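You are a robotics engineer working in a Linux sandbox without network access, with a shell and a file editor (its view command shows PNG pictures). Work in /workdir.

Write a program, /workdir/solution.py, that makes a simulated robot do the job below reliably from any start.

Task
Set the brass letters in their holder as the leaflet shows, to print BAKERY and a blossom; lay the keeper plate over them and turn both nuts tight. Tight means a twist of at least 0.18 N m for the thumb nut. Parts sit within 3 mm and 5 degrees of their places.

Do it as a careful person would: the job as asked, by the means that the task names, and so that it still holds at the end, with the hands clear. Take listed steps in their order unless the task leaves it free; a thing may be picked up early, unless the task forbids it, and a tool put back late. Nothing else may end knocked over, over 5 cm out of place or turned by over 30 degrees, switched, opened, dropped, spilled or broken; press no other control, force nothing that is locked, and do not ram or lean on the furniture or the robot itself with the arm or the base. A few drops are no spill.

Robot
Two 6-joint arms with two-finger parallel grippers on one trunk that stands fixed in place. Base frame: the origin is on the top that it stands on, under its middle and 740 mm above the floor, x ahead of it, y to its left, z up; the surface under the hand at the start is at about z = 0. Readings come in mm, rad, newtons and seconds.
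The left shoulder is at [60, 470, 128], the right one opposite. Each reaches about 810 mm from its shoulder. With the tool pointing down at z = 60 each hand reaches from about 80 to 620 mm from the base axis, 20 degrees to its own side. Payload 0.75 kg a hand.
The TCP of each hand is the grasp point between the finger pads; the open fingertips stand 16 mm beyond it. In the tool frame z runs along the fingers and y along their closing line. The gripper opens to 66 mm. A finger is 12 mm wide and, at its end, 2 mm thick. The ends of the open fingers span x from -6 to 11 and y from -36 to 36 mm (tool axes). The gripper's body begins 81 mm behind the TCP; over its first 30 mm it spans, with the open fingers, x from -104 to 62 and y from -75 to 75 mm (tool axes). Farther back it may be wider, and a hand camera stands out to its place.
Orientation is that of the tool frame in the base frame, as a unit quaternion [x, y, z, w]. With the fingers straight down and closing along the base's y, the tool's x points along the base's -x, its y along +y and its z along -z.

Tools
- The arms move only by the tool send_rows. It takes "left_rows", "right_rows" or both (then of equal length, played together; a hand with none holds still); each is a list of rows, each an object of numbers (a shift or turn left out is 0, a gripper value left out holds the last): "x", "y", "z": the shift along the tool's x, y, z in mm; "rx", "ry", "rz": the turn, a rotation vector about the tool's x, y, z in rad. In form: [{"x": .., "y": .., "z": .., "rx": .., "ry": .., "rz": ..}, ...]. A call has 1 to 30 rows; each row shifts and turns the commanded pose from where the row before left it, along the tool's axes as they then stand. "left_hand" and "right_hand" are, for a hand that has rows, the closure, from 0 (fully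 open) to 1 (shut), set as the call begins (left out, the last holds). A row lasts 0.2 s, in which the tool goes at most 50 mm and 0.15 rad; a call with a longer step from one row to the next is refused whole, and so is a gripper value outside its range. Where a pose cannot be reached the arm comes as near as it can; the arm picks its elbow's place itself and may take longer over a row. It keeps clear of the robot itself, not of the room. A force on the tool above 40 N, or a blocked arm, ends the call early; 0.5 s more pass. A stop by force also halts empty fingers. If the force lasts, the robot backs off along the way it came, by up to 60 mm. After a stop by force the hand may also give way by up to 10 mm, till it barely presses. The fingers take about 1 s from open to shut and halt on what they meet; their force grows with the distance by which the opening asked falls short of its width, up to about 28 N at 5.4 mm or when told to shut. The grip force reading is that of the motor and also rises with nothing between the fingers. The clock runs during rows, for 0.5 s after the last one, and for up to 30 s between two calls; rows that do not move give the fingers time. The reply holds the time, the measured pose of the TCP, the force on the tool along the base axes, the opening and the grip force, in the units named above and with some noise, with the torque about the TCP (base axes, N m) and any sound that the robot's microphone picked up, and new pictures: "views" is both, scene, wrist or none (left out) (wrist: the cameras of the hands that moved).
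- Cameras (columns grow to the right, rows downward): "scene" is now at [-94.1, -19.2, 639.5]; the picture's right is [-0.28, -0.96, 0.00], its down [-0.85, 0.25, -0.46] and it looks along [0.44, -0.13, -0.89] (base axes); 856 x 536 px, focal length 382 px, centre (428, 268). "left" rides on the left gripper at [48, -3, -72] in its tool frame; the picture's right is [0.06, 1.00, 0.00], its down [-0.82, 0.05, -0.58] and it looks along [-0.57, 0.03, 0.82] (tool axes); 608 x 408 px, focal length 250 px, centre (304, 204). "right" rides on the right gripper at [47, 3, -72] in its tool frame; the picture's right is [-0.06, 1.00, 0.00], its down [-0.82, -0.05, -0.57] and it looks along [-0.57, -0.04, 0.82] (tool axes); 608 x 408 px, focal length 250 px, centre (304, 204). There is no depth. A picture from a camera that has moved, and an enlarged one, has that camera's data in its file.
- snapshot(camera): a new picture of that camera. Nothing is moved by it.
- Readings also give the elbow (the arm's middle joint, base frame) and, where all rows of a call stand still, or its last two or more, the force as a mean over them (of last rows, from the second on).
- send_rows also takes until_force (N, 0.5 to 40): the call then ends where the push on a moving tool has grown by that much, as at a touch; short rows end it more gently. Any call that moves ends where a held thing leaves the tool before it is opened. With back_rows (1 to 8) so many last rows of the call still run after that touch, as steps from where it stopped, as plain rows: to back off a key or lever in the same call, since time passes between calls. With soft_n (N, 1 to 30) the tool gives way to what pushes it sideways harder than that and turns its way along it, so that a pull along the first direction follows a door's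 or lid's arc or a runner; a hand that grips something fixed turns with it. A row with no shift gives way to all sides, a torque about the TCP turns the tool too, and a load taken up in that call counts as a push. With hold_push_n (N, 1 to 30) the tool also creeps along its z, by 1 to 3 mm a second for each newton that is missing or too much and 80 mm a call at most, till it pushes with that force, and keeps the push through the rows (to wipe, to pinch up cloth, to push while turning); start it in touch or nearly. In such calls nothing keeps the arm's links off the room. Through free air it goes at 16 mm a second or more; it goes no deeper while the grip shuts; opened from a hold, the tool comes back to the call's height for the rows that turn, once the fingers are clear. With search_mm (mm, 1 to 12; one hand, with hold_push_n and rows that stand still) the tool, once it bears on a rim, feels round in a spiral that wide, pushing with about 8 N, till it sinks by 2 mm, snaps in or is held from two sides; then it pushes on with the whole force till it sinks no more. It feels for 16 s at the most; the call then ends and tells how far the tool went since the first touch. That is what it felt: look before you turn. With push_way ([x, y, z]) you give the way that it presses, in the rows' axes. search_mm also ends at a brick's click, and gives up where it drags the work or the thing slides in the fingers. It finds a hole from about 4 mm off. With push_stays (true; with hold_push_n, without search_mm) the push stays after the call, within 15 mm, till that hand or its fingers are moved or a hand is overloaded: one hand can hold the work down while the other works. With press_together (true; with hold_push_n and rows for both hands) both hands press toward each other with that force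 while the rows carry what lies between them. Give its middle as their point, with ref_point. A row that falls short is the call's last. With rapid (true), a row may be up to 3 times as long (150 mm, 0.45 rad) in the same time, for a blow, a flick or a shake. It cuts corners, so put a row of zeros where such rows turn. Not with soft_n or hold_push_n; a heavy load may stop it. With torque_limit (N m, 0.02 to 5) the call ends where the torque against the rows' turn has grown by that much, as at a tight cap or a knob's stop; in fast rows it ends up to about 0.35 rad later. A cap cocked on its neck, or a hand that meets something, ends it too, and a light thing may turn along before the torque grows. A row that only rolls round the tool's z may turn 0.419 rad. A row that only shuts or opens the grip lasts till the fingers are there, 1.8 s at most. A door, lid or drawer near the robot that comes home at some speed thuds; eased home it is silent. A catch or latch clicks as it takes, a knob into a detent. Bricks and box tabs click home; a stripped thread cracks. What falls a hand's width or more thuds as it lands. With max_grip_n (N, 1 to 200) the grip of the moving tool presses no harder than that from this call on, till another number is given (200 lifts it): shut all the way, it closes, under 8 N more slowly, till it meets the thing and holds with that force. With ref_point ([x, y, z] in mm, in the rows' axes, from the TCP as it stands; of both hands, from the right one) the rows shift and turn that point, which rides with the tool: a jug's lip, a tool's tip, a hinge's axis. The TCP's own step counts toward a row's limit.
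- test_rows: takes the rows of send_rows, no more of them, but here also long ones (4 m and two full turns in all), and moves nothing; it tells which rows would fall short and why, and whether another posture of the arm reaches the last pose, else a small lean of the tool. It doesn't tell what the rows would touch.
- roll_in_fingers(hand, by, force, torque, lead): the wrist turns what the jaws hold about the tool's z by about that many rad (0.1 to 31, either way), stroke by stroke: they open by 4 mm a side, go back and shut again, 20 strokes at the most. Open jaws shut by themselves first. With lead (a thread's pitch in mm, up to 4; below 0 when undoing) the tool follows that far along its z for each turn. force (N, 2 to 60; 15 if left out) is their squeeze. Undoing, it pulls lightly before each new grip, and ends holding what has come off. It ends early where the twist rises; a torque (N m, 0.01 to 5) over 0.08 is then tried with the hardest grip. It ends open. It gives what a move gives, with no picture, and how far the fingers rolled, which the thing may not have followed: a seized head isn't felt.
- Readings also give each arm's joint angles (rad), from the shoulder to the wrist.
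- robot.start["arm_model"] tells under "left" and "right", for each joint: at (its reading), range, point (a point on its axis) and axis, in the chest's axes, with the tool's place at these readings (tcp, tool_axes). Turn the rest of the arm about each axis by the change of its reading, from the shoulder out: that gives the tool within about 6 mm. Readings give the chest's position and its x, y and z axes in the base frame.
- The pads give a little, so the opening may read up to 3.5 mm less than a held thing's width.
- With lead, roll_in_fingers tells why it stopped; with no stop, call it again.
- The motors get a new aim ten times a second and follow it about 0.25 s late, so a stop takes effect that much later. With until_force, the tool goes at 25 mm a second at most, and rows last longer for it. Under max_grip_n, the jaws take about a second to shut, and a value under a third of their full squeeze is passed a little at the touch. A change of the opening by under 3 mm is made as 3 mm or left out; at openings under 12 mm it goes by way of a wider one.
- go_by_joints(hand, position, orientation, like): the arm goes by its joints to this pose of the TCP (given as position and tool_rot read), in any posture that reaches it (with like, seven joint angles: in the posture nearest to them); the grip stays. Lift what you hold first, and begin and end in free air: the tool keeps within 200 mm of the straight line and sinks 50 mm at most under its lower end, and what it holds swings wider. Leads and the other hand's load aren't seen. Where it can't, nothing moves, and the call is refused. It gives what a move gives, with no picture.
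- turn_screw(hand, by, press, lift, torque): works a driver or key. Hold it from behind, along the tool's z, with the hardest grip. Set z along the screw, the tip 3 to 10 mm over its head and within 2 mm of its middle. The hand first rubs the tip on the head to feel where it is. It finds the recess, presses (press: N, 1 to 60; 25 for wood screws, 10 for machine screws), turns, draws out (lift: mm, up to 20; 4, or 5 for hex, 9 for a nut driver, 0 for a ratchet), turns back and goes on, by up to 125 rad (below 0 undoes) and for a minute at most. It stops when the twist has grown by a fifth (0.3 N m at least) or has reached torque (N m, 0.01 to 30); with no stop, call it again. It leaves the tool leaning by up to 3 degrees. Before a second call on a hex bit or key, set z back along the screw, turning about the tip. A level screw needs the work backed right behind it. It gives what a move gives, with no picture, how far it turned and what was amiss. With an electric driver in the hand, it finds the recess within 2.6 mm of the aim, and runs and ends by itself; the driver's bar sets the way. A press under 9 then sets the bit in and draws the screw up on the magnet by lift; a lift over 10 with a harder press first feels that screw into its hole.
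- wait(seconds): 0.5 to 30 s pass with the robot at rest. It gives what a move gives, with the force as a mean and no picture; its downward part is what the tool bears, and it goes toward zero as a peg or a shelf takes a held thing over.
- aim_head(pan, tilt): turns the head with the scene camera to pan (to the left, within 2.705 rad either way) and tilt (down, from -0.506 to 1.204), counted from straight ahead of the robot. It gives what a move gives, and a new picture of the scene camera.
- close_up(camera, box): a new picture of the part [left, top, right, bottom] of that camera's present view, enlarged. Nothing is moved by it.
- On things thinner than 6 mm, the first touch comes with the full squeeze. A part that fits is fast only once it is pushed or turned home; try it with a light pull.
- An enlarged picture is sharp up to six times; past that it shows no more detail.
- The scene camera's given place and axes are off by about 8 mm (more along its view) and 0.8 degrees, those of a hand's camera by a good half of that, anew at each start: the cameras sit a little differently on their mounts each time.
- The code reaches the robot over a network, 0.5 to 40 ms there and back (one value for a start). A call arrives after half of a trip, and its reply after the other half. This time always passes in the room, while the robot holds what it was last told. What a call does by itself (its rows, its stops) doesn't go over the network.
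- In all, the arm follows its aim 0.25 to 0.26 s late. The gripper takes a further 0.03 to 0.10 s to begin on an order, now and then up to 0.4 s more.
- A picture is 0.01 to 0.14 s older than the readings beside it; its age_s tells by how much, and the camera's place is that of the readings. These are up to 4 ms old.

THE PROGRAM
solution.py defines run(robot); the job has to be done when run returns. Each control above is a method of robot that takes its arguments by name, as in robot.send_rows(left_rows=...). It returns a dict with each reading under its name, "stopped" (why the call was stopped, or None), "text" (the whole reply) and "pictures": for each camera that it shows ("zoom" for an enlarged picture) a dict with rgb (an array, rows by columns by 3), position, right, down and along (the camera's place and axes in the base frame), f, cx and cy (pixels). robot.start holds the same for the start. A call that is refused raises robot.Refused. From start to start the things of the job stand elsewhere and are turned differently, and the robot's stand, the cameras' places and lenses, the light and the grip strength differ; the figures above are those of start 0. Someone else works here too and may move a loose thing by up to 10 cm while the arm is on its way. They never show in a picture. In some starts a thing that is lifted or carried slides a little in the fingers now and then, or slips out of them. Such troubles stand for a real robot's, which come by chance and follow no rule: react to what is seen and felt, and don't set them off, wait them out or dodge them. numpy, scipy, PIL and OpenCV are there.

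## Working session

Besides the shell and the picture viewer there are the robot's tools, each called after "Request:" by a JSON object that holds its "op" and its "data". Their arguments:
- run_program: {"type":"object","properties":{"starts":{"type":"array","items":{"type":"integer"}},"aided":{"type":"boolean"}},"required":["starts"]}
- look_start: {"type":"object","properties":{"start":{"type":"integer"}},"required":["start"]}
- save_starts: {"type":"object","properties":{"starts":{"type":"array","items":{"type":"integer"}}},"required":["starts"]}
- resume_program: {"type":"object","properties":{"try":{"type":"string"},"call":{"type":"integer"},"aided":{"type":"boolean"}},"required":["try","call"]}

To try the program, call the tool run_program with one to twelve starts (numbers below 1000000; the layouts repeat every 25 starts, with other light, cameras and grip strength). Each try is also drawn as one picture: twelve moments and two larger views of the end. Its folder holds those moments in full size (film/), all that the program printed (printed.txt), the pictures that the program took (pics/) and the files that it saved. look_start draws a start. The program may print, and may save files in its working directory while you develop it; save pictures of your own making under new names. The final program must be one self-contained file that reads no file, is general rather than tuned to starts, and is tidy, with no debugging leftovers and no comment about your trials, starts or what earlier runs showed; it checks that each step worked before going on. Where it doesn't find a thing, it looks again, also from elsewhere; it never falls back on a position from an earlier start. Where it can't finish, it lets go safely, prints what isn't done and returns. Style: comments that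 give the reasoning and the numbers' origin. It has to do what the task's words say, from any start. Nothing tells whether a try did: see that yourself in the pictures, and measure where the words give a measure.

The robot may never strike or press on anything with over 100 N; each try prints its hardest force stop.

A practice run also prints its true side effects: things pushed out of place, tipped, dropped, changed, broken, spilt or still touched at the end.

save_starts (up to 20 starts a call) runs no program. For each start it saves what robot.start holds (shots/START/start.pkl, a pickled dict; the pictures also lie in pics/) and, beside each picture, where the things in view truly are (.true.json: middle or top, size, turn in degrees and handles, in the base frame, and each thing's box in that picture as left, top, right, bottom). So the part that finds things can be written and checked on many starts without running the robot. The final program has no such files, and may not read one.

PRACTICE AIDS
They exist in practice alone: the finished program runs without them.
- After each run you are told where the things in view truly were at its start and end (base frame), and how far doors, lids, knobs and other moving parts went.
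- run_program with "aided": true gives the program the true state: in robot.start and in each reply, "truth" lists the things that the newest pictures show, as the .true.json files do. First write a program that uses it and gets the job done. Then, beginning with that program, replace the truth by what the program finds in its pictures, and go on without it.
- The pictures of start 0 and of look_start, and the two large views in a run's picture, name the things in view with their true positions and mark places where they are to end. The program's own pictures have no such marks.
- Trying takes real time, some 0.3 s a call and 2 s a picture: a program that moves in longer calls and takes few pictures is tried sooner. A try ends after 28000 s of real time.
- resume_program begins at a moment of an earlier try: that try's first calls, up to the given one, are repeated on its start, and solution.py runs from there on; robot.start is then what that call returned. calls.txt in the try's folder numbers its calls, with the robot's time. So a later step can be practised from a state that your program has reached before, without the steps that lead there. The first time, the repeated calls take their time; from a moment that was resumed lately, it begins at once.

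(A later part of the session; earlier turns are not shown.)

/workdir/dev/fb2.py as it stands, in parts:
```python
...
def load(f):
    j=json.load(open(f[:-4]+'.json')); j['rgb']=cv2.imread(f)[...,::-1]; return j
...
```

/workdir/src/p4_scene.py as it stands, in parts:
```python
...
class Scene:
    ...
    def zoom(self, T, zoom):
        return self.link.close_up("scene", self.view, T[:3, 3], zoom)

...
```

Request:
{"op": "run_program", "data": {"starts": [148,149,150,151,152,153,154,155,156,157,158,159]}}

```text
start 148: the program ran to its end; ended at 560 s after 321 calls; force stops 0; side effects: none; picture: runs/079_start148/film.png
truly, at the start (base frame, mm): letter b block middle [135.0, 202.0, 12.0], turned -130.0 degrees; letter a block middle [215.0, -425.0, 12.0], turned 4.0 degrees; letter k block middle [20.0, 272.0, 12.0], turned -117.0 degrees; letter e block middle [211.0, 304.0, 12.0], turned 141.0 degrees; letter r block middle [3.0, -109.0, 12.0], turned 171.0 degrees; letter y block middle [46.0, 180.0, 12.0], turned -167.0 degrees; blossom block middle [206.0, -279.0, 12.0], turned 131.0 degrees; keeper plate middle [224.0, 32.0, 17.0], turned -101.0 degrees; thumb nut middle [128.0, 140.0, 5.0], turned -20.0 degrees; thumb nut middle [257.0, -186.0, 5.0], turned 94.0 degrees; leaflet middle [439.0, -118.0, 133.0], turned -80.0 degrees; keeper rest middle [224.0, 32.0, 7.0], turned -101.0 degrees; type holder middle [110.0, -60.0, 20.0], turned -90.0 degrees; letter p block middle [20.0, 130.0, 12.0], turned -86.0 degrees; gold foil reel middle [510.0, -390.0, 50.0], turned 90.0 degrees
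truly, at the end (base frame, mm): letter b block middle [228.0, -113.0, 12.0], turned -16.0 degrees; letter a block middle [215.0, -425.0, 12.0], turned 4.0 degrees; letter k block middle [20.0, 272.0, 12.0], turned -117.0 degrees; letter e block middle [211.0, 304.0, 12.0], turned 141.0 degrees; letter r block middle [3.0, -109.0, 12.0], turned 171.0 degrees; letter y block middle [46.0, 180.0, 12.0], turned -167.0 degrees; blossom block middle [206.0, -279.0, 12.0], turned 131.0 degrees; keeper plate middle [214.0, 33.0, 17.0], turned -104.0 degrees; thumb nut middle [128.0, 140.0, 5.0], turned -20.0 degrees; thumb nut middle [257.0, -186.0, 5.0], turned 94.0 degrees; silver foil reel middle [490.0, -470.0, 30.0], turned 90.0 degrees; gold foil reel middle [510.0, -390.0, 50.0], turned 90.0 degrees; cake slice blank right side middle [167.0, 693.0, 1.0], turned to -0.0 degrees (shut 90.0, open 0.0); letter f block middle [30.0, -330.0, 12.0], turned -85.0 degrees; brown slice lid middle [257.0, -759.0, 16.0], turned -170.0 degrees; cake slice blank right ear middle [59.0, 660.0, 1.0], turned to -0.0 degrees (shut 107.0, open 0.0)
truly, parts that move: cake slice blank right side turns from 90 (shut) to 0 (open) degrees: -0 at the start, -0 to -0 on the way, -0 at the end; cake slice blank right ear turns from 107 (shut) to 0 (open) degrees: -0 at the start, -0 to -0 on the way, -0 at the end
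Trying again: the B sits badly in the fingers.
Trying again: the right arm stopped in row 1 (right hand): the held thing left the tool.
Trying again: the fingers missed the fallen part.
Trying again: the B is not where it was.
Trying again: the B is not where it was.
Trying again: the fingers missed the fallen part.
Trying again: the B is not where it was.
Trying again: the B is not where it was.
Trying again: the fingers missed the fallen part.
Trying again: the B is not where it was.
Not done: set the B, set the A, set the K, set the E, set the R, set the Y, set the blossom, lay the keeper on, tighten the right nut, tighten the left nut

start 149: the program ran to its end; ended at 1400 s after 848 calls; force stops 0; side effects: none; picture: runs/079_start149/film.png
truly, at the start (base frame, mm): letter b block middle [318.0, 43.0, 12.0], turned 79.0 degrees; letter a block middle [184.0, -332.0, 12.0], turned 35.0 degrees; letter k block middle [36.0, 259.0, 12.0], turned -133.0 degrees; letter e block middle [187.0, 96.0, 12.0], turned -23.0 degrees; letter r block middle [112.0, -338.0, 12.0], turned 38.0 degrees; letter y block middle [302.0, -91.0, 12.0], turned -35.0 degrees; blossom block middle [200.0, -402.0, 12.0], turned 37.0 degrees; keeper plate middle [203.0, -161.0, 17.0], turned -84.0 degrees; thumb nut middle [201.0, 281.0, 5.0], turned -24.0 degrees; thumb nut middle [-41.0, -163.0, 5.0], turned -3.0 degrees; leaflet middle [477.0, -51.0, 133.0], turned -90.0 degrees; keeper rest middle [203.0, -161.0, 7.0], turned -84.0 degrees; type holder middle [110.0, -60.0, 20.0], turned -90.0 degrees; gold foil reel middle [510.0, -390.0, 50.0], turned 90.0 degrees; letter p block middle [20.0, 130.0, 12.0], turned -86.0 degrees; letter f block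 middle [30.0, -330.0, 12.0], turned -85.0 degrees
truly, at the end (base frame, mm): letter b block middle [109.0, -120.0, 26.0], turned -90.0 degrees; letter a block middle [109.0, -101.0, 26.0], turned -90.0 degrees; letter k block middle [109.0, -80.0, 26.0], turned -90.0 degrees; letter e block middle [109.0, -61.0, 26.0], turned -90.0 degrees; letter r block middle [109.0, -42.0, 26.0], turned -90.0 degrees; letter y block middle [109.0, -22.0, 26.0], turned -90.0 degrees; blossom block middle [109.0, -2.0, 26.0], turned 90.0 degrees; keeper plate middle [109.0, -62.0, 24.0], turned -90.0 degrees; thumb nut middle [109.0, 42.0, 32.0], turned 54.0 degrees; thumb nut middle [109.0, -163.0, 32.0], turned -26.0 degrees; silver foil reel middle [490.0, -470.0, 30.0], turned 90.0 degrees; gold foil reel middle [510.0, -390.0, 50.0], turned 90.0 degrees; cake slice blank right side middle [167.0, 693.0, 1.0], turned to -0.0 degrees (shut 90.0, open 0.0); letter f block middle [30.0, -330.0, 12.0], turned -85.0 degrees; cake slice blank right ear middle [59.0, 660.0, 1.0], turned to -0.0 degrees (shut 107.0, open 0.0); brown slice lid middle [257.0, -759.0, 16.0], turned -170.0 degrees
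truly, parts that move: cake slice blank right side turns from 90 (shut) to 0 (open) degrees: -0 at the start, -0 to -0 on the way, -0 at the end; cake slice blank right ear turns from 107 (shut) to 0 (open) degrees: -0 at the start, -0 to -0 on the way, -0 at the end
Trying again: the right arm stopped in row 7 (right hand): the held thing left the tool.
Trying again: the right arm stopped in row 5 (right hand): the held thing left the tool.
Done.

start 150: the program ran to its end; ended at 1203 s after 671 calls; force stops 0; side effects: none; picture: runs/079_start150/film.png
truly, at the start (base frame, mm): letter b block middle [324.0, 171.0, 12.0], turned 20.0 degrees; letter a block middle [-9.0, -131.0, 12.0], turned 118.0 degrees; letter k block middle [179.0, 214.0, 12.0], turned -90.0 degrees; letter e block middle [277.0, 20.0, 12.0], turned -103.0 degrees; letter r block middle [223.0, -477.0, 12.0], turned 126.0 degrees; letter y block middle [154.0, 119.0, 12.0], turned -99.0 degrees; blossom block middle [201.0, -341.0, 12.0], turned -2.0 degrees; keeper plate middle [255.0, -193.0, 17.0], turned -91.0 degrees; thumb nut middle [101.0, 333.0, 5.0], turned 2.0 degrees; thumb nut middle [288.0, -357.0, 5.0], turned 45.0 degrees; leaflet middle [478.0, -164.0, 133.0], turned -102.0 degrees; keeper rest middle [255.0, -193.0, 7.0], turned -91.0 degrees; type holder middle [160.0, -110.0, 20.0], turned -90.0 degrees; letter p block middle [70.0, 80.0, 12.0], turned -86.0 degrees; silver foil reel middle [540.0, -520.0, 30.0], turned 90.0 degrees; letter f block middle [80.0, -380.0, 12.0], turned -85.0 degrees
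truly, at the end (base frame, mm): letter b block middle [159.0, -171.0, 26.0], turned -90.0 degrees; letter a block middle [159.0, -152.0, 26.0], turned -90.0 degrees; letter k block middle [159.0, -131.0, 26.0], turned -90.0 degrees; letter e block middle [159.0, -112.0, 26.0], turned -90.0 degrees; letter r block middle [159.0, -93.0, 26.0], turned -90.0 degrees; letter y block middle [159.0, -74.0, 26.0], turned -90.0 degrees; blossom block middle [159.0, -54.0, 26.0], turned -89.0 degrees; keeper plate middle [159.0, -111.0, 24.0], turned -90.0 degrees; thumb nut middle [159.0, -8.0, 32.0], turned -150.0 degrees; thumb nut middle [159.0, -213.0, 32.0], turned -17.0 degrees; cake slice blank right side middle [218.0, 642.0, 1.0], turned to -0.0 degrees (shut 90.0, open 0.0); letter f block middle [80.0, -380.0, 12.0], turned -85.0 degrees; cake slice blank right ear middle [109.0, 610.0, 1.0], turned to -0.0 degrees (shut 107.0, open 0.0); cake slice blank middle [208.0, 700.0, 1.0], turned -90.0 degrees; silver foil reel middle [540.0, -520.0, 30.0], turned 90.0 degrees; gold foil reel middle [560.0, -440.0, 50.0], turned 90.0 degrees
truly, parts that move: cake slice blank right side turns from 90 (shut) to 0 (open) degrees: -0 at the start, -0 to -0 on the way, -0 at the end; cake slice blank right ear turns from 107 (shut) to 0 (open) degrees: -0 at the start, -0 to -0 on the way, -0 at the end
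Trying again: the Y is not where it was.
Done.

start 151: the program ran to its end; ended at 1282 s after 726 calls; force stops 0; side effects: none; picture: runs/079_start151/film.png
truly, at the start (base frame, mm): letter b block middle [1.0, 225.0, 12.0], turned 58.0 degrees; letter a block middle [2.0, -267.0, 12.0], turned -73.0 degrees; letter k block middle [346.0, -64.0, 12.0], turned 157.0 degrees; letter e block middle [350.0, 97.0, 12.0], turned 94.0 degrees; letter r block middle [164.0, -327.0, 12.0], turned -45.0 degrees; letter y block middle [123.0, 190.0, 12.0], turned 86.0 degrees; blossom block middle [275.0, -309.0, 12.0], turned 35.0 degrees; keeper plate middle [274.0, -88.0, 17.0], turned -81.0 degrees; thumb nut middle [151.0, 353.0, 5.0], turned -163.0 degrees; thumb nut middle [71.0, -137.0, 5.0], turned -128.0 degrees; leaflet middle [508.0, -93.0, 133.0], turned -93.0 degrees; keeper rest middle [274.0, -88.0, 7.0], turned -81.0 degrees; type holder middle [160.0, -110.0, 20.0], turned -90.0 degrees; letter p block middle [70.0, 80.0, 12.0], turned -86.0 degrees; letter f block middle [80.0, -380.0, 12.0], turned -85.0 degrees; gold foil reel middle [560.0, -440.0, 50.0], turned 90.0 degrees
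truly, at the end (base frame, mm): letter b block middle [159.0, -171.0, 26.0], turned -90.0 degrees; letter a block middle [159.0, -152.0, 26.0], turned -90.0 degrees; letter k block middle [159.0, -131.0, 26.0], turned -90.0 degrees; letter e block middle [159.0, -112.0, 26.0], turned -90.0 degrees; letter r block middle [159.0, -93.0, 26.0], turned -90.0 degrees; letter y block middle [159.0, -73.0, 26.0], turned -90.0 degrees; blossom block middle [159.0, -54.0, 26.0], turned 90.0 degrees; keeper plate middle [159.0, -112.0, 24.0], turned -90.0 degrees; thumb nut middle [159.0, -8.0, 32.0], turned 21.0 degrees; thumb nut middle [159.0, -213.0, 32.0], turned -158.0 degrees; cake slice blank right side middle [218.0, 642.0, 1.0], turned to -0.0 degrees (shut 90.0, open 0.0); letter f block middle [80.0, -380.0, 12.0], turned -85.0 degrees; cake slice blank right ear middle [109.0, 610.0, 1.0], turned to -0.0 degrees (shut 107.0, open 0.0); cake slice blank middle [208.0, 700.0, 1.0], turned -90.0 degrees; silver foil reel middle [540.0, -520.0, 30.0], turned 90.0 degrees; gold foil reel middle [560.0, -440.0, 50.0], turned 90.0 degrees
truly, parts that move: cake slice blank right side turns from 90 (shut) to 0 (open) degrees: -0 at the start, -0 to -0 on the way, -0 at the end; cake slice blank right ear turns from 107 (shut) to 0 (open) degrees: -0 at the start, -0 to -0 on the way, -0 at the end
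Trying again: the E is not where it was.
Trying again: the right arm stopped in row 4 (right hand): the held thing left the tool.
Done.

start 152: the program ran to its end; ended at 1248 s after 701 calls; force stops 0; side effects: none; picture: runs/079_start152/film.png
truly, at the start (base frame, mm): letter b block middle [241.0, 126.0, 12.0], turned -2.0 degrees; letter a block middle [179.0, -396.0, 12.0], turned -142.0 degrees; letter k block middle [120.0, 334.0, 12.0], turned 33.0 degrees; letter e block middle [249.0, 241.0, 12.0], turned -108.0 degrees; letter r block middle [66.0, -225.0, 12.0], turned 12.0 degrees; letter y block middle [214.0, -103.0, 12.0], turned 172.0 degrees; blossom block middle [3.0, -160.0, 12.0], turned -106.0 degrees; keeper plate middle [274.0, -112.0, 17.0], turned -92.0 degrees; thumb nut middle [22.0, 83.0, 5.0], turned -46.0 degrees; thumb nut middle [112.0, -299.0, 5.0], turned -143.0 degrees; leaflet middle [441.0, -177.0, 133.0], turned -83.0 degrees; keeper rest middle [274.0, -112.0, 7.0], turned -92.0 degrees; type holder middle [160.0, -110.0, 20.0], turned -90.0 degrees; letter p block middle [70.0, 80.0, 12.0], turned -86.0 degrees; gold foil reel middle [560.0, -440.0, 50.0], turned 90.0 degrees; letter f block middle [80.0, -380.0, 12.0], turned -85.0 degrees
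truly, at the end (base frame, mm): letter b block middle [159.0, -171.0, 26.0], turned -90.0 degrees; letter a block middle [159.0, -152.0, 26.0], turned -90.0 degrees; letter k block middle [159.0, -131.0, 26.0], turned -90.0 degrees; letter e block middle [159.0, -112.0, 26.0], turned -90.0 degrees; letter r block middle [159.0, -93.0, 26.0], turned -90.0 degrees; letter y block middle [159.0, -73.0, 26.0], turned -90.0 degrees; blossom block middle [159.0, -53.0, 26.0], turned -90.0 degrees; keeper plate middle [158.0, -111.0, 24.0], turned -90.0 degrees; thumb nut middle [159.0, -8.0, 32.0], turned 176.0 degrees; thumb nut middle [159.0, -213.0, 32.0], turned -163.0 degrees; cake slice blank right side middle [217.0, 643.0, 1.0], turned to -0.0 degrees (shut 90.0, open 0.0); letter f block middle [80.0, -380.0, 12.0], turned -85.0 degrees; cake slice blank right ear middle [109.0, 610.0, 1.0], turned to -0.0 degrees (shut 107.0, open 0.0); silver foil reel middle [540.0, -520.0, 30.0], turned 90.0 degrees; gold foil reel middle [560.0, -440.0, 50.0], turned 90.0 degrees; leaflet middle [508.0, 700.0, 133.0], turned -90.0 degrees
truly, parts that move: cake slice blank right side turns from 90 (shut) to 0 (open) degrees: -0 at the start, -0 to -0 on the way, -0 at the end; cake slice blank right ear turns from 107 (shut) to 0 (open) degrees: -0 at the start, -0 to -0 on the way, -0 at the end
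Trying again: the nut is not where it was.
Done.

start 153: the program ran to its end; ended at 1408 s after 798 calls; force stops 0; side effects: none; picture: runs/079_start153/film.png
truly, at the start (base frame, mm): letter b block middle [119.0, 116.0, 12.0], turned 108.0 degrees; letter a block middle [3.0, -226.0, 12.0], turned 71.0 degrees; letter k block middle [22.0, 157.0, 12.0], turned 42.0 degrees; letter e block middle [-11.0, 82.0, 12.0], turned -155.0 degrees; letter r block middle [327.0, -312.0, 12.0], turned -68.0 degrees; letter y block middle [172.0, 279.0, 12.0], turned -60.0 degrees; blossom block middle [29.0, -117.0, 12.0], turned -109.0 degrees; keeper plate middle [278.0, -21.0, 17.0], turned -74.0 degrees; thumb nut middle [241.0, 178.0, 5.0], turned -80.0 degrees; thumb nut middle [245.0, -207.0, 5.0], turned -68.0 degrees; keeper rest middle [278.0, -21.0, 7.0], turned -74.0 degrees; leaflet middle [490.0, -179.0, 133.0], turned -84.0 degrees; type holder middle [160.0, -110.0, 20.0], turned -90.0 degrees; letter p block middle [70.0, 80.0, 12.0], turned -86.0 degrees; letter f block middle [80.0, -380.0, 12.0], turned -85.0 degrees; gold foil reel middle [560.0, -440.0, 50.0], turned 90.0 degrees
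truly, at the end (base frame, mm): letter b block middle [159.0, -171.0, 26.0], turned -90.0 degrees; letter a block middle [159.0, -152.0, 26.0], turned -90.0 degrees; letter k block middle [159.0, -131.0, 26.0], turned -90.0 degrees; letter e block middle [159.0, -112.0, 26.0], turned -90.0 degrees; letter r block middle [159.0, -93.0, 26.0], turned -90.0 degrees; letter y block middle [159.0, -73.0, 26.0], turned -90.0 degrees; blossom block middle [159.0, -54.0, 26.0], turned 90.0 degrees; keeper plate middle [159.0, -111.0, 24.0], turned -90.0 degrees; thumb nut middle [160.0, -8.0, 32.0], turned -3.0 degrees; thumb nut middle [159.0, -213.0, 32.0], turned -87.0 degrees; cake slice blank right side middle [218.0, 642.0, 1.0], turned to -0.0 degrees (shut 90.0, open 0.0); letter f block middle [80.0, -380.0, 12.0], turned -85.0 degrees; cake slice blank right ear middle [109.0, 610.0, 1.0], turned to -0.0 degrees (shut 107.0, open 0.0); cake slice blank middle [208.0, 700.0, 1.0], turned -90.0 degrees; silver foil reel middle [540.0, -520.0, 30.0], turned 90.0 degrees; gold foil reel middle [560.0, -440.0, 50.0], turned 90.0 degrees
truly, parts that move: cake slice blank right side turns from 90 (shut) to 0 (open) degrees: -0 at the start, -0 to -0 on the way, -0 at the end; cake slice blank right ear turns from 107 (shut) to 0 (open) degrees: -0 at the start, -0 to -0 on the way, -0 at the end
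Trying again: the B is not where it was.
Done.

start 154: the program ran to its end; ended at 1300 s after 735 calls; force stops 0; side effects: none; picture: runs/079_start154/film.png
truly, at the start (base frame, mm): letter b block middle [64.0, 183.0, 12.0], turned 141.0 degrees; letter a block middle [285.0, -376.0, 12.0], turned -165.0 degrees; letter k block middle [6.0, 84.0, 12.0], turned 52.0 degrees; letter e block middle [-66.0, 266.0, 12.0], turned 14.0 degrees; letter r block middle [208.0, -307.0, 12.0], turned 176.0 degrees; letter y block middle [232.0, 182.0, 12.0], turned 156.0 degrees; blossom block middle [46.0, -255.0, 12.0], turned -167.0 degrees; keeper plate middle [225.0, -60.0, 17.0], turned -90.0 degrees; thumb nut middle [187.0, 93.0, 5.0], turned -57.0 degrees; thumb nut middle [285.0, -46.0, 5.0], turned -77.0 degrees; leaflet middle [440.0, -61.0, 133.0], turned -96.0 degrees; keeper rest middle [225.0, -60.0, 7.0], turned -90.0 degrees; type holder middle [110.0, -60.0, 20.0], turned -90.0 degrees; gold foil reel middle [510.0, -390.0, 50.0], turned 90.0 degrees; letter p block middle [20.0, 130.0, 12.0], turned -86.0 degrees; silver foil reel middle [490.0, -470.0, 30.0], turned 90.0 degrees
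truly, at the end (base frame, mm): letter b block middle [109.0, -120.0, 26.0], turned -90.0 degrees; letter a block middle [109.0, -101.0, 26.0], turned -90.0 degrees; letter k block middle [109.0, -81.0, 26.0], turned -90.0 degrees; letter e block middle [109.0, -62.0, 26.0], turned -90.0 degrees; letter r block middle [109.0, -43.0, 26.0], turned -90.0 degrees; letter y block middle [109.0, -23.0, 26.0], turned -90.0 degrees; blossom block middle [109.0, -3.0, 26.0], turned -90.0 degrees; keeper plate middle [109.0, -60.0, 24.0], turned -90.0 degrees; thumb nut middle [109.0, 42.0, 32.0], turned -24.0 degrees; thumb nut middle [109.0, -163.0, 32.0], turned -117.0 degrees; silver foil reel middle [490.0, -470.0, 30.0], turned 90.0 degrees; gold foil reel middle [510.0, -390.0, 50.0], turned 90.0 degrees; cake slice blank right side middle [167.0, 693.0, 1.0], turned to -0.0 degrees (shut 90.0, open 0.0); letter f block middle [30.0, -330.0, 12.0], turned -85.0 degrees; cake slice blank right ear middle [59.0, 660.0, 1.0], turned to -0.0 degrees (shut 107.0, open 0.0); brown slice lid middle [257.0, -759.0, 16.0], turned -170.0 degrees
truly, parts that move: cake slice blank right side turns from 90 (shut) to 0 (open) degrees: -0 at the start, -0 to -0 on the way, -0 at the end; cake slice blank right ear turns from 107 (shut) to 0 (open) degrees: -0 at the start, -0 to -0 on the way, -0 at the end
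Trying again: the right arm stopped in row 4 (right hand): the held thing left the tool.
Done.

start 155: the program ran to its end; ended at 715 s after 543 calls; force stops 0; side effects: none; picture: runs/079_start155/film.png
truly, at the start (base frame, mm): letter b block middle [75.0, 175.0, 12.0], turned -163.0 degrees; letter a block middle [0.0, -235.0, 12.0], turned 19.0 degrees; letter k block middle [107.0, 62.0, 12.0], turned 84.0 degrees; letter e block middle [-27.0, 105.0, 12.0], turned -88.0 degrees; letter r block middle [193.0, -278.0, 12.0], turned 33.0 degrees; letter y block middle [172.0, 98.0, 12.0], turned 98.0 degrees; blossom block middle [188.0, -493.0, 12.0], turned -161.0 degrees; keeper plate middle [214.0, -118.0, 17.0], turned -86.0 degrees; thumb nut middle [96.0, 124.0, 5.0], turned 81.0 degrees; thumb nut middle [147.0, -338.0, 5.0], turned -3.0 degrees; leaflet middle [414.0, -66.0, 133.0], turned -80.0 degrees; keeper rest middle [214.0, -118.0, 7.0], turned -86.0 degrees; type holder middle [110.0, -110.0, 20.0], turned -90.0 degrees; letter p block middle [20.0, 80.0, 12.0], turned -86.0 degrees; gold foil reel middle [510.0, -440.0, 50.0], turned 90.0 degrees; silver foil reel middle [490.0, -520.0, 30.0], turned 90.0 degrees
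truly, at the end (base frame, mm): letter b block middle [110.0, -171.0, 26.0], turned -90.0 degrees; letter a block middle [110.0, -152.0, 26.0], turned -90.0 degrees; letter k block middle [110.0, -131.0, 26.0], turned -90.0 degrees; letter e block middle [110.0, -112.0, 26.0], turned -90.0 degrees; letter r block middle [110.0, -93.0, 26.0], turned -90.0 degrees; letter y block middle [110.0, -73.0, 26.0], turned -89.0 degrees; blossom block middle [218.0, -566.0, 12.0], turned -169.0 degrees; keeper plate middle [214.0, -118.0, 17.0], turned -86.0 degrees; thumb nut middle [96.0, 124.0, 5.0], turned 81.0 degrees; thumb nut middle [147.0, -338.0, 5.0], turned -3.0 degrees; cake slice blank right side middle [167.0, 643.0, 1.0], turned to -0.0 degrees (shut 90.0, open 0.0); silver foil reel middle [490.0, -520.0, 30.0], turned 90.0 degrees; gold foil reel middle [510.0, -440.0, 50.0], turned 90.0 degrees; leaflet middle [458.0, 700.0, 133.0], turned -90.0 degrees; letter f block middle [30.0, -380.0, 12.0], turned -85.0 degrees; brown slice lid middle [257.0, -809.0, 16.0], turned -170.0 degrees
truly, parts that move: cake slice blank right side turns from 90 (shut) to 0 (open) degrees: -0 at the start, -0 to -0 on the way, -0 at the end; cake slice blank right ear turns from 107 (shut) to 0 (open) degrees: -0 at the start, -0 to -0 on the way, -0 at the end
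Trying again: the blossom is not where it was.
Trying again: the blossom is not in sight.
Trying again: the blossom is not in sight.
Trying again: the blossom is not in sight.
Trying again: the blossom is not in sight.
Trying again: no hand can get at the fallen part.
Trying again: the blossom is not in sight.
Trying again: the blossom is not in sight.
Trying again: no hand can get at the fallen part.
Trying again: the blossom is not in sight.
Trying again: the blossom is not in sight.
Trying again: the blossom is not in sight.
Not done: set the blossom, lay the keeper on, tighten the right nut, tighten the left nut

start 156: the program ran to its end; ended at 1323 s after 757 calls; force stops 0; side effects: none; picture: runs/079_start156/film.png
truly, at the start (base frame, mm): letter b block middle [21.0, 147.0, 12.0], turned 145.0 degrees; letter a block middle [59.0, -72.0, 12.0], turned -52.0 degrees; letter k block middle [213.0, 218.0, 12.0], turned 68.0 degrees; letter e block middle [124.0, 173.0, 12.0], turned 76.0 degrees; letter r block middle [26.0, -320.0, 12.0], turned 119.0 degrees; letter y block middle [213.0, 141.0, 12.0], turned -152.0 degrees; blossom block middle [37.0, -198.0, 12.0], turned 68.0 degrees; keeper plate middle [312.0, -34.0, 17.0], turned -87.0 degrees; thumb nut middle [47.0, 247.0, 5.0], turned 72.0 degrees; thumb nut middle [275.0, -208.0, 5.0], turned -80.0 degrees; keeper rest middle [312.0, -34.0, 7.0], turned -87.0 degrees; leaflet middle [500.0, -21.0, 133.0], turned -84.0 degrees; type holder middle [160.0, -60.0, 20.0], turned -90.0 degrees; letter p block middle [70.0, 130.0, 12.0], turned -86.0 degrees; letter f block middle [80.0, -330.0, 12.0], turned -85.0 degrees; gold foil reel middle [560.0, -390.0, 50.0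], turned 90.0 degrees
truly, at the end (base frame, mm): letter b block middle [159.0, -121.0, 26.0], turned -90.0 degrees; letter a block middle [159.0, -102.0, 26.0], turned -90.0 degrees; letter k block middle [159.0, -81.0, 26.0], turned -90.0 degrees; letter e block middle [159.0, -62.0, 26.0], turned -90.0 degrees; letter r block middle [159.0, -43.0, 26.0], turned -90.0 degrees; letter y block middle [159.0, -24.0, 26.0], turned -90.0 degrees; blossom block middle [159.0, -4.0, 26.0], turned 90.0 degrees; keeper plate middle [159.0, -60.0, 24.0], turned -90.0 degrees; thumb nut middle [159.0, 42.0, 32.0], turned 116.0 degrees; thumb nut middle [159.0, -163.0, 32.0], turned -96.0 degrees; letter f block middle [80.0, -330.0, 12.0], turned -85.0 degrees; cake slice blank right side middle [218.0, 692.0, 1.0], turned to -0.0 degrees (shut 90.0, open 0.0); silver foil reel middle [540.0, -470.0, 30.0], turned 90.0 degrees; cake slice blank right ear middle [109.0, 660.0, 1.0], turned to -0.0 degrees (shut 107.0, open 0.0); gold foil reel middle [560.0, -390.0, 50.0], turned 90.0 degrees; brown slice lid middle [307.0, -759.0, 16.0], turned -170.0 degrees
truly, parts that move: cake slice blank right side turns from 90 (shut) to 0 (open) degrees: -0 at the start, -0 to -0 on the way, -0 at the end; cake slice blank right ear turns from 107 (shut) to 0 (open) degrees: -0 at the start, -0 to -0 on the way, -0 at the end
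Done.

start 157: the program ran to its end; ended at 1642 s after 907 calls; force stops 0; side effects: none; picture: runs/079_start157/film.png
truly, at the start (base frame, mm): letter b block middle [284.0, 133.0, 12.0], turned 86.0 degrees; letter a block middle [358.0, -19.0, 12.0], turned 96.0 degrees; letter k block middle [177.0, 197.0, 12.0], turned 127.0 degrees; letter e block middle [11.0, 351.0, 12.0], turned -39.0 degrees; letter r block middle [163.0, -370.0, 12.0], turned 108.0 degrees; letter y block middle [83.0, 275.0, 12.0], turned 125.0 degrees; blossom block middle [298.0, -262.0, 12.0], turned -82.0 degrees; keeper plate middle [275.0, -95.0, 17.0], turned -85.0 degrees; thumb nut middle [58.0, 202.0, 5.0], turned -28.0 degrees; thumb nut middle [73.0, -54.0, 5.0], turned 20.0 degrees; leaflet middle [497.0, -58.0, 133.0], turned -93.0 degrees; keeper rest middle [275.0, -95.0, 7.0], turned -85.0 degrees; type holder middle [160.0, -60.0, 20.0], turned -90.0 degrees; gold foil reel middle [560.0, -390.0, 50.0], turned 90.0 degrees; letter p block middle [70.0, 130.0, 12.0], turned -86.0 degrees; letter f block middle [80.0, -330.0, 12.0], turned -85.0 degrees
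truly, at the end (base frame, mm): letter b block middle [159.0, -120.0, 26.0], turned -90.0 degrees; letter a block middle [159.0, -102.0, 26.0], turned -90.0 degrees; letter k block middle [159.0, -81.0, 26.0], turned -90.0 degrees; letter e block middle [159.0, -62.0, 26.0], turned -90.0 degrees; letter r block middle [159.0, -43.0, 26.0], turned -90.0 degrees; letter y block middle [159.0, -23.0, 26.0], turned -90.0 degrees; blossom block middle [159.0, -3.0, 26.0], turned -90.0 degrees; keeper plate middle [159.0, -60.0, 24.0], turned -90.0 degrees; thumb nut middle [159.0, 42.0, 32.0], turned 29.0 degrees; thumb nut middle [159.0, -163.0, 32.0], turned 180.0 degrees; letter f block middle [80.0, -330.0, 12.0], turned -85.0 degrees; cake slice blank right side middle [218.0, 692.0, 1.0], turned to -0.0 degrees (shut 90.0, open 0.0); cake slice blank right ear middle [109.0, 660.0, 1.0], turned to -0.0 degrees (shut 107.0, open 0.0); silver foil reel middle [540.0, -470.0, 30.0], turned 90.0 degrees; gold foil reel middle [560.0, -390.0, 50.0], turned 90.0 degrees; brown slice lid middle [307.0, -759.0, 16.0], turned -170.0 degrees
truly, parts that move: cake slice blank right side turns from 90 (shut) to 0 (open) degrees: -0 at the start, -0 to -0 on the way, -0 at the end; cake slice blank right ear turns from 107 (shut) to 0 (open) degrees: -0 at the start, -0 to -0 on the way, -0 at the end
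Trying again: the Y is not where it was.
Done.

start 158: the program ran to its end; ended at 1254 s after 740 calls; force stops 0; side effects: none; picture: runs/079_start158/film.png
truly, at the start (base frame, mm): letter b block middle [6.0, 199.0, 12.0], turned -26.0 degrees; letter a block middle [-27.0, -233.0, 12.0], turned 0.0 degrees; letter k block middle [251.0, 42.0, 12.0], turned 180.0 degrees; letter e block middle [227.0, 244.0, 12.0], turned -10.0 degrees; letter r block middle [170.0, -297.0, 12.0], turned 51.0 degrees; letter y block middle [242.0, 169.0, 12.0], turned 131.0 degrees; blossom block middle [78.0, -256.0, 12.0], turned 145.0 degrees; keeper plate middle [227.0, -110.0, 17.0], turned -75.0 degrees; thumb nut middle [136.0, 148.0, 5.0], turned 50.0 degrees; thumb nut middle [234.0, -320.0, 5.0], turned 157.0 degrees; leaflet middle [437.0, -57.0, 133.0], turned -83.0 degrees; keeper rest middle [227.0, -110.0, 7.0], turned -75.0 degrees; gold foil reel middle [510.0, -390.0, 50.0], turned 90.0 degrees; type holder middle [110.0, -60.0, 20.0], turned -90.0 degrees; silver foil reel middle [490.0, -470.0, 30.0], turned 90.0 degrees; letter p block middle [20.0, 130.0, 12.0], turned -86.0 degrees
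truly, at the end (base frame, mm): letter b block middle [109.0, -121.0, 26.0], turned -90.0 degrees; letter a block middle [109.0, -102.0, 26.0], turned -90.0 degrees; letter k block middle [109.0, -81.0, 26.0], turned -90.0 degrees; letter e block middle [109.0, -62.0, 26.0], turned -90.0 degrees; letter r block middle [109.0, -43.0, 26.0], turned -90.0 degrees; letter y block middle [109.0, -23.0, 26.0], turned -90.0 degrees; blossom block middle [109.0, -4.0, 26.0], turned 90.0 degrees; keeper plate middle [109.0, -62.0, 24.0], turned -90.0 degrees; thumb nut middle [109.0, 42.0, 32.0], turned 146.0 degrees; thumb nut middle [109.0, -163.0, 32.0], turned 141.0 degrees; silver foil reel middle [490.0, -470.0, 30.0], turned 90.0 degrees; gold foil reel middle [510.0, -390.0, 50.0], turned 90.0 degrees; cake slice blank right side middle [167.0, 693.0, 1.0], turned to -0.0 degrees (shut 90.0, open 0.0); letter f block middle [30.0, -330.0, 12.0], turned -85.0 degrees; brown slice lid middle [257.0, -759.0, 16.0], turned -170.0 degrees; cake slice blank right ear middle [59.0, 660.0, 1.0], turned to -0.0 degrees (shut 107.0, open 0.0)
truly, parts that move: cake slice blank right side turns from 90 (shut) to 0 (open) degrees: -0 at the start, -0 to -0 on the way, -0 at the end; cake slice blank right ear turns from 107 (shut) to 0 (open) degrees: -0 at the start, -0 to -0 on the way, -0 at the end
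Trying again: the left arm stopped in row 7 (left hand): the held thing left the tool.
Done.

start 159: the program ran to its end; ended at 1236 s after 683 calls; force stops 0; side effects: none; picture: runs/079_start159/film.png
truly, at the start (base frame, mm): letter b block middle [132.0, 169.0, 12.0], turned 21.0 degrees; letter a block middle [347.0, -191.0, 12.0], turned 24.0 degrees; letter k block middle [247.0, 198.0, 12.0], turned 121.0 degrees; letter e block middle [190.0, 120.0, 12.0], turned -167.0 degrees; letter r block middle [118.0, -284.0, 12.0], turned 173.0 degrees; letter y block middle [35.0, 222.0, 12.0], turned -95.0 degrees; blossom block middle [142.0, -241.0, 12.0], turned 80.0 degrees; keeper plate middle [264.0, -96.0, 17.0], turned -85.0 degrees; thumb nut middle [289.0, 97.0, 5.0], turned -28.0 degrees; thumb nut middle [302.0, -424.0, 5.0], turned -38.0 degrees; gold foil reel middle [560.0, -390.0, 50.0], turned 90.0 degrees; leaflet middle [523.0, -24.0, 133.0], turned -91.0 degrees; silver foil reel middle [540.0, -470.0, 30.0], turned 90.0 degrees; keeper rest middle [264.0, -96.0, 7.0], turned -85.0 degrees; type holder middle [160.0, -60.0, 20.0], turned -90.0 degrees; letter p block middle [70.0, 130.0, 12.0], turned -86.0 degrees
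truly, at the end (base frame, mm): letter b block middle [159.0, -121.0, 26.0], turned -90.0 degrees; letter a block middle [159.0, -102.0, 26.0], turned -90.0 degrees; letter k block middle [159.0, -81.0, 26.0], turned -90.0 degrees; letter e block middle [159.0, -62.0, 26.0], turned -90.0 degrees; letter r block middle [159.0, -43.0, 26.0], turned -90.0 degrees; letter y block middle [159.0, -23.0, 26.0], turned -90.0 degrees; blossom block middle [159.0, -4.0, 26.0], turned 90.0 degrees; keeper plate middle [159.0, -61.0, 24.0], turned -90.0 degrees; thumb nut middle [159.0, 42.0, 32.0], turned 42.0 degrees; thumb nut middle [159.0, -163.0, 32.0], turned -61.0 degrees; letter f block middle [80.0, -330.0, 12.0], turned -85.0 degrees; cake slice blank right side middle [217.0, 693.0, 1.0], turned to -0.0 degrees (shut 90.0, open 0.0); silver foil reel middle [540.0, -470.0, 30.0], turned 90.0 degrees; cake slice blank right ear middle [109.0, 660.0, 1.0], turned to -0.0 degrees (shut 107.0, open 0.0); gold foil reel middle [560.0, -390.0, 50.0], turned 90.0 degrees; brown slice lid middle [307.0, -759.0, 16.0], turned -170.0 degrees
truly, parts that move: cake slice blank right side turns from 90 (shut) to 0 (open) degrees: -0 at the start, -0 to -0 on the way, -0 at the end; cake slice blank right ear turns from 107 (shut) to 0 (open) degrees: -0 at the start, -0 to -0 on the way, -0 at the end
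Done.
```

View /workdir/runs/079_start148/film.png

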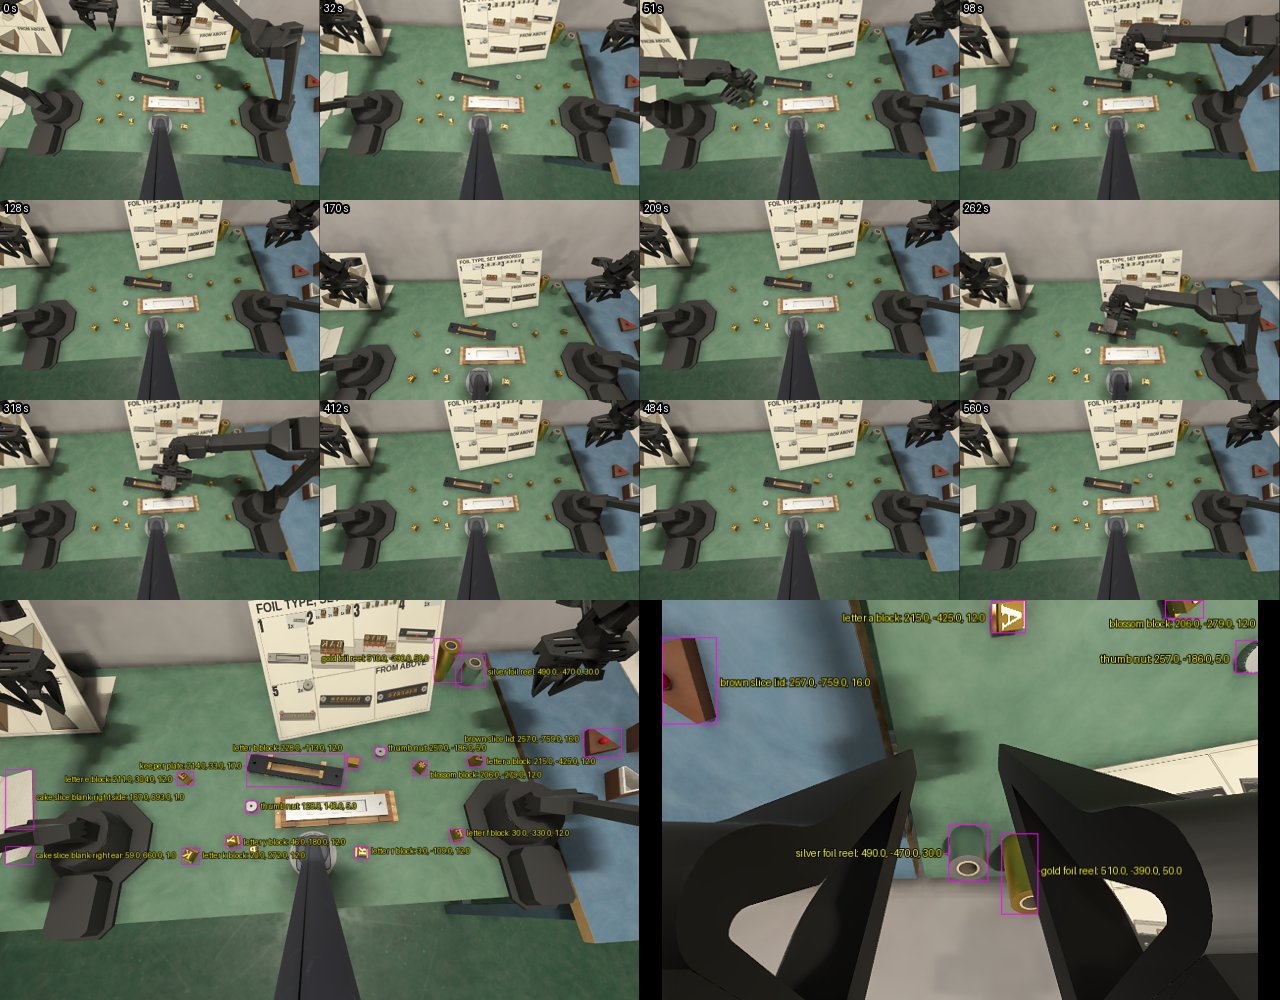

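```bash
cd /workdir && cp solution.py /tmp/clean_079.py && cp -r src src_079; ls runs/079_start148/pics | grep png | tr '\n' ' ' | cut -c1-1500; echo; head -110 runs/079_start148/calls.txt | awk '{printf "%s:%s ", $1, substr($4,1,4)}'
```

```text
000_left.png 000_right.png 000_scene.png 001_left.png 002_right.png 006_zoom.png 012_zoom.png 015_scene.png 016_zoom.png 018_zoom.png 019_zoom.png 020_zoom.png 021_zoom.png 022_zoom.png 023_zoom.png 024_zoom.png 025_zoom.png 026_zoom.png 027_zoom.png 029_zoom.png 030_zoom.png 038_zoom.png 041_zoom.png 045_zoom.png 061_scene.png 062_zoom.png 063_zoom.png 064_zoom.png 071_zoom.png 074_zoom.png 076_zoom.png 081_zoom.png 089_scene.png 090_zoom.png 091_zoom.png 092_zoom.png 093_zoom.png 094_zoom.png 095_zoom.png 096_zoom.png 098_zoom.png 099_scene.png 100_zoom.png 101_zoom.png 102_zoom.png 103_zoom.png 104_zoom.png 105_zoom.png 106_zoom.png 107_zoom.png 108_zoom.png 109_zoom.png 110_zoom.png 111_zoom.png 112_scene.png 113_zoom.png 114_zoom.png 115_zoom.png 116_zoom.png 117_zoom.png 118_zoom.png 119_zoom.png 120_zoom.png 121_zoom.png 122_zoom.png 123_zoom.png 124_zoom.png 125_scene.png 126_zoom.png 127_zoom.png 128_zoom.png 129_zoom.png 130_zoom.png 131_zoom.png 132_zoom.png 133_zoom.png 134_zoom.png 135_zoom.png 136_zoom.png 137_zoom.png 154_scene.png 155_zoom.png 156_zoom.png 157_zoom.png 158_zoom.png 159_zoom.png 160_scene.png 161_zoom.png 162_zoom.png 163_zoom.png 164_zoom.png 165_zoom.png 166_zoom.png 167_zoom.png 168_zoom.png 169_zoom.png 170_zoom.png 171_zoom.png 172_zoom.png 173_scene.png 174_zoom.png 175_zoom.png 176_zoom.png 177_zoom.png 178_zoom.png 179_zoom.png 180_zoom.png 181_zoom.png 182_zoom.png 183_zoom.png 184_zoom.png 185_zoom.png 186_scene.png 187_zoom.png 188_z

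1:snap 2:snap 3:send 4:send 5:clos 6:send 7:send 8:send 9:clos 10:send 11:aim_ 12:clos 13:clos 14:clos 15:clos 16:clos 17:clos 18:clos 19:clos 20:clos 21:clos 22:clos 23:clos 24:clos 25:test 26:test 27:test 28:send 29:send 30:send 31:clos 32:send 33:clos 34:send 35:send 36:send 37:clos 38:send 39:send 40:send 41:send 42:send 43:send 44:send 45:send 46:send 47:send 48:send 49:send 50:aim_ 51:clos 52:clos 53:clos 54:test 55:send 56:send 57:send 58:send 59:clos 60:send 61:clos 62:send 63:clos 64:send 65:send 66:send 67:clos 68:send 69:send 70:send 71:send 72:send 73:send 74:aim_ 75:clos 76:clos 77:clos 78:clos 79:clos 80:clos 81:clos 82:clos 83:aim_ 84:clos 85:clos 86:clos 87:clos 88:clos 89:clos 90:clos 91:clos 92:clos 93:clos 94:clos 95:clos 96:aim_ 97:clos 98:clos 99:clos 100:clos 101:clos 102:clos 103:clos 104:clos 105:clos 106:clos 107:clos 108:clos 109:aim_ 110:clos 
```

```bash
cd /workdir && cat > dev/sheet.py <<'E'
import sys,cv2,glob,numpy as np
d=sys.argv[1]; ks=sys.argv[2:]
ims=[]
for k in ks:
    f=glob.glob(f'runs/{d}/pics/{int(k):03d}_*.png')[0]
    im=cv2.resize(cv2.imread(f),(426,280),interpolation=cv2.INTER_AREA); cv2.putText(im,k,(5,22),0,0.7,(0,255,255),2); ims.append(im)
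while len(ims)%3: ims.append(ims[0]*0)
cv2.imwrite('pics/a.png',np.vstack([np.hstack(ims[i:i+3]) for i in range(0,len(ims),3)]))
E
python - <<'E'
import glob,json
for f in sorted(glob.glob('/workdir/runs/079_start148/pics/*zoom.json'),key=lambda f:int(f.split('/')[-1].split('_')[0])):
    j=json.load(open(f))
    if j['position'][2]<400: print(f.split('/')[-1][:3],j['position'],end='; ')
E
python dev/sheet.py 079_start148 41 45 62 64 71 74 76 81 90 92 93 96
```

```text
006 [223.1, 468.0, 292.9]; 012 [222.3, -467.3, 288.7]; 038 [113.9, 166.4, 139.0]; 041 [109.8, 166.5, 115.4]; 045 [105.5, 170.9, 142.9]; 071 [314.2, -38.4, 141.8]; 074 [316.3, -38.1, 117.4]; 076 [317.9, -39.8, 117.3]; 081 [314.2, -42.6, 134.3]; 238 [230.4, -84.7, 143.3]; 255 [187.8, -71.6, 172.4]; 292 [182.8, -70.4, 164.1]; 310 [247.3, -87.7, 130.5]; 347 [172.6, -63.7, 167.4]; 349 [189.7, -69.1, 142.0]; 
```

View /workdir/pics/a.png

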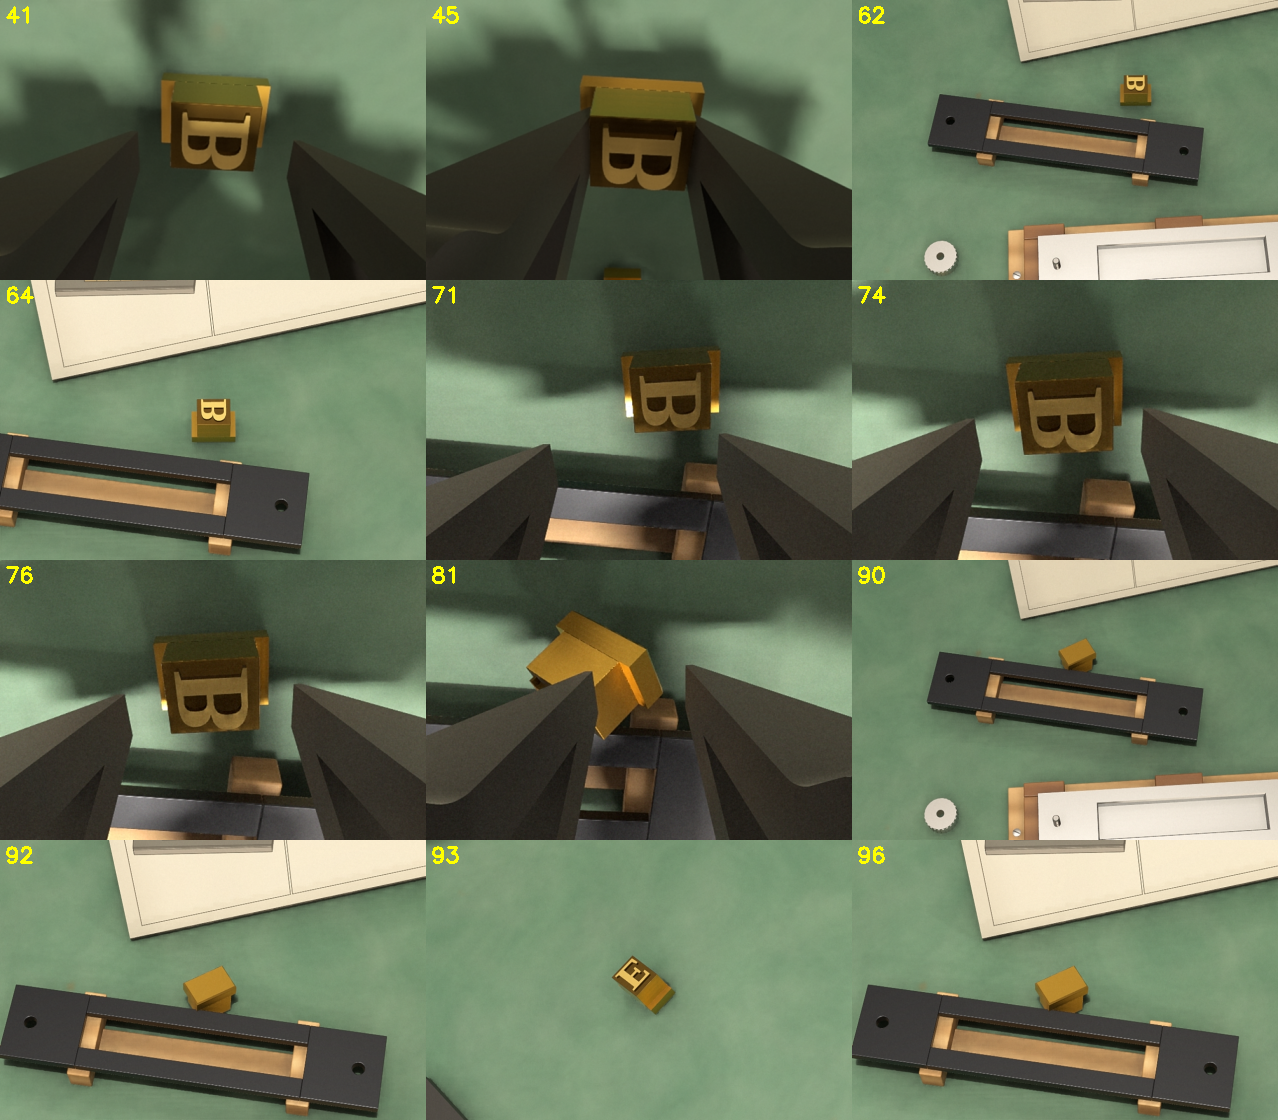

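```bash
cd /workdir && ls runs/079_start148/pics | grep png | sed -n '/^2[0-9][0-9]\|^3/p' | tr '\n' ' ' | sed 's/.png//g; s/_zoom//g'; python dev/sheet.py 079_start148 157 227 228 238 255 292 310 347 349
```

```text
224_scene 225 226 227 228 229 238 242_scene 243 244 245 246 255 259_scene 260 261 262 263 279_scene 280 281 282 283 292 296_scene 297 298 299 300 301 310 314_scene 315 316 317 318 319 336_scene 337 338 339 340 347 349 
```

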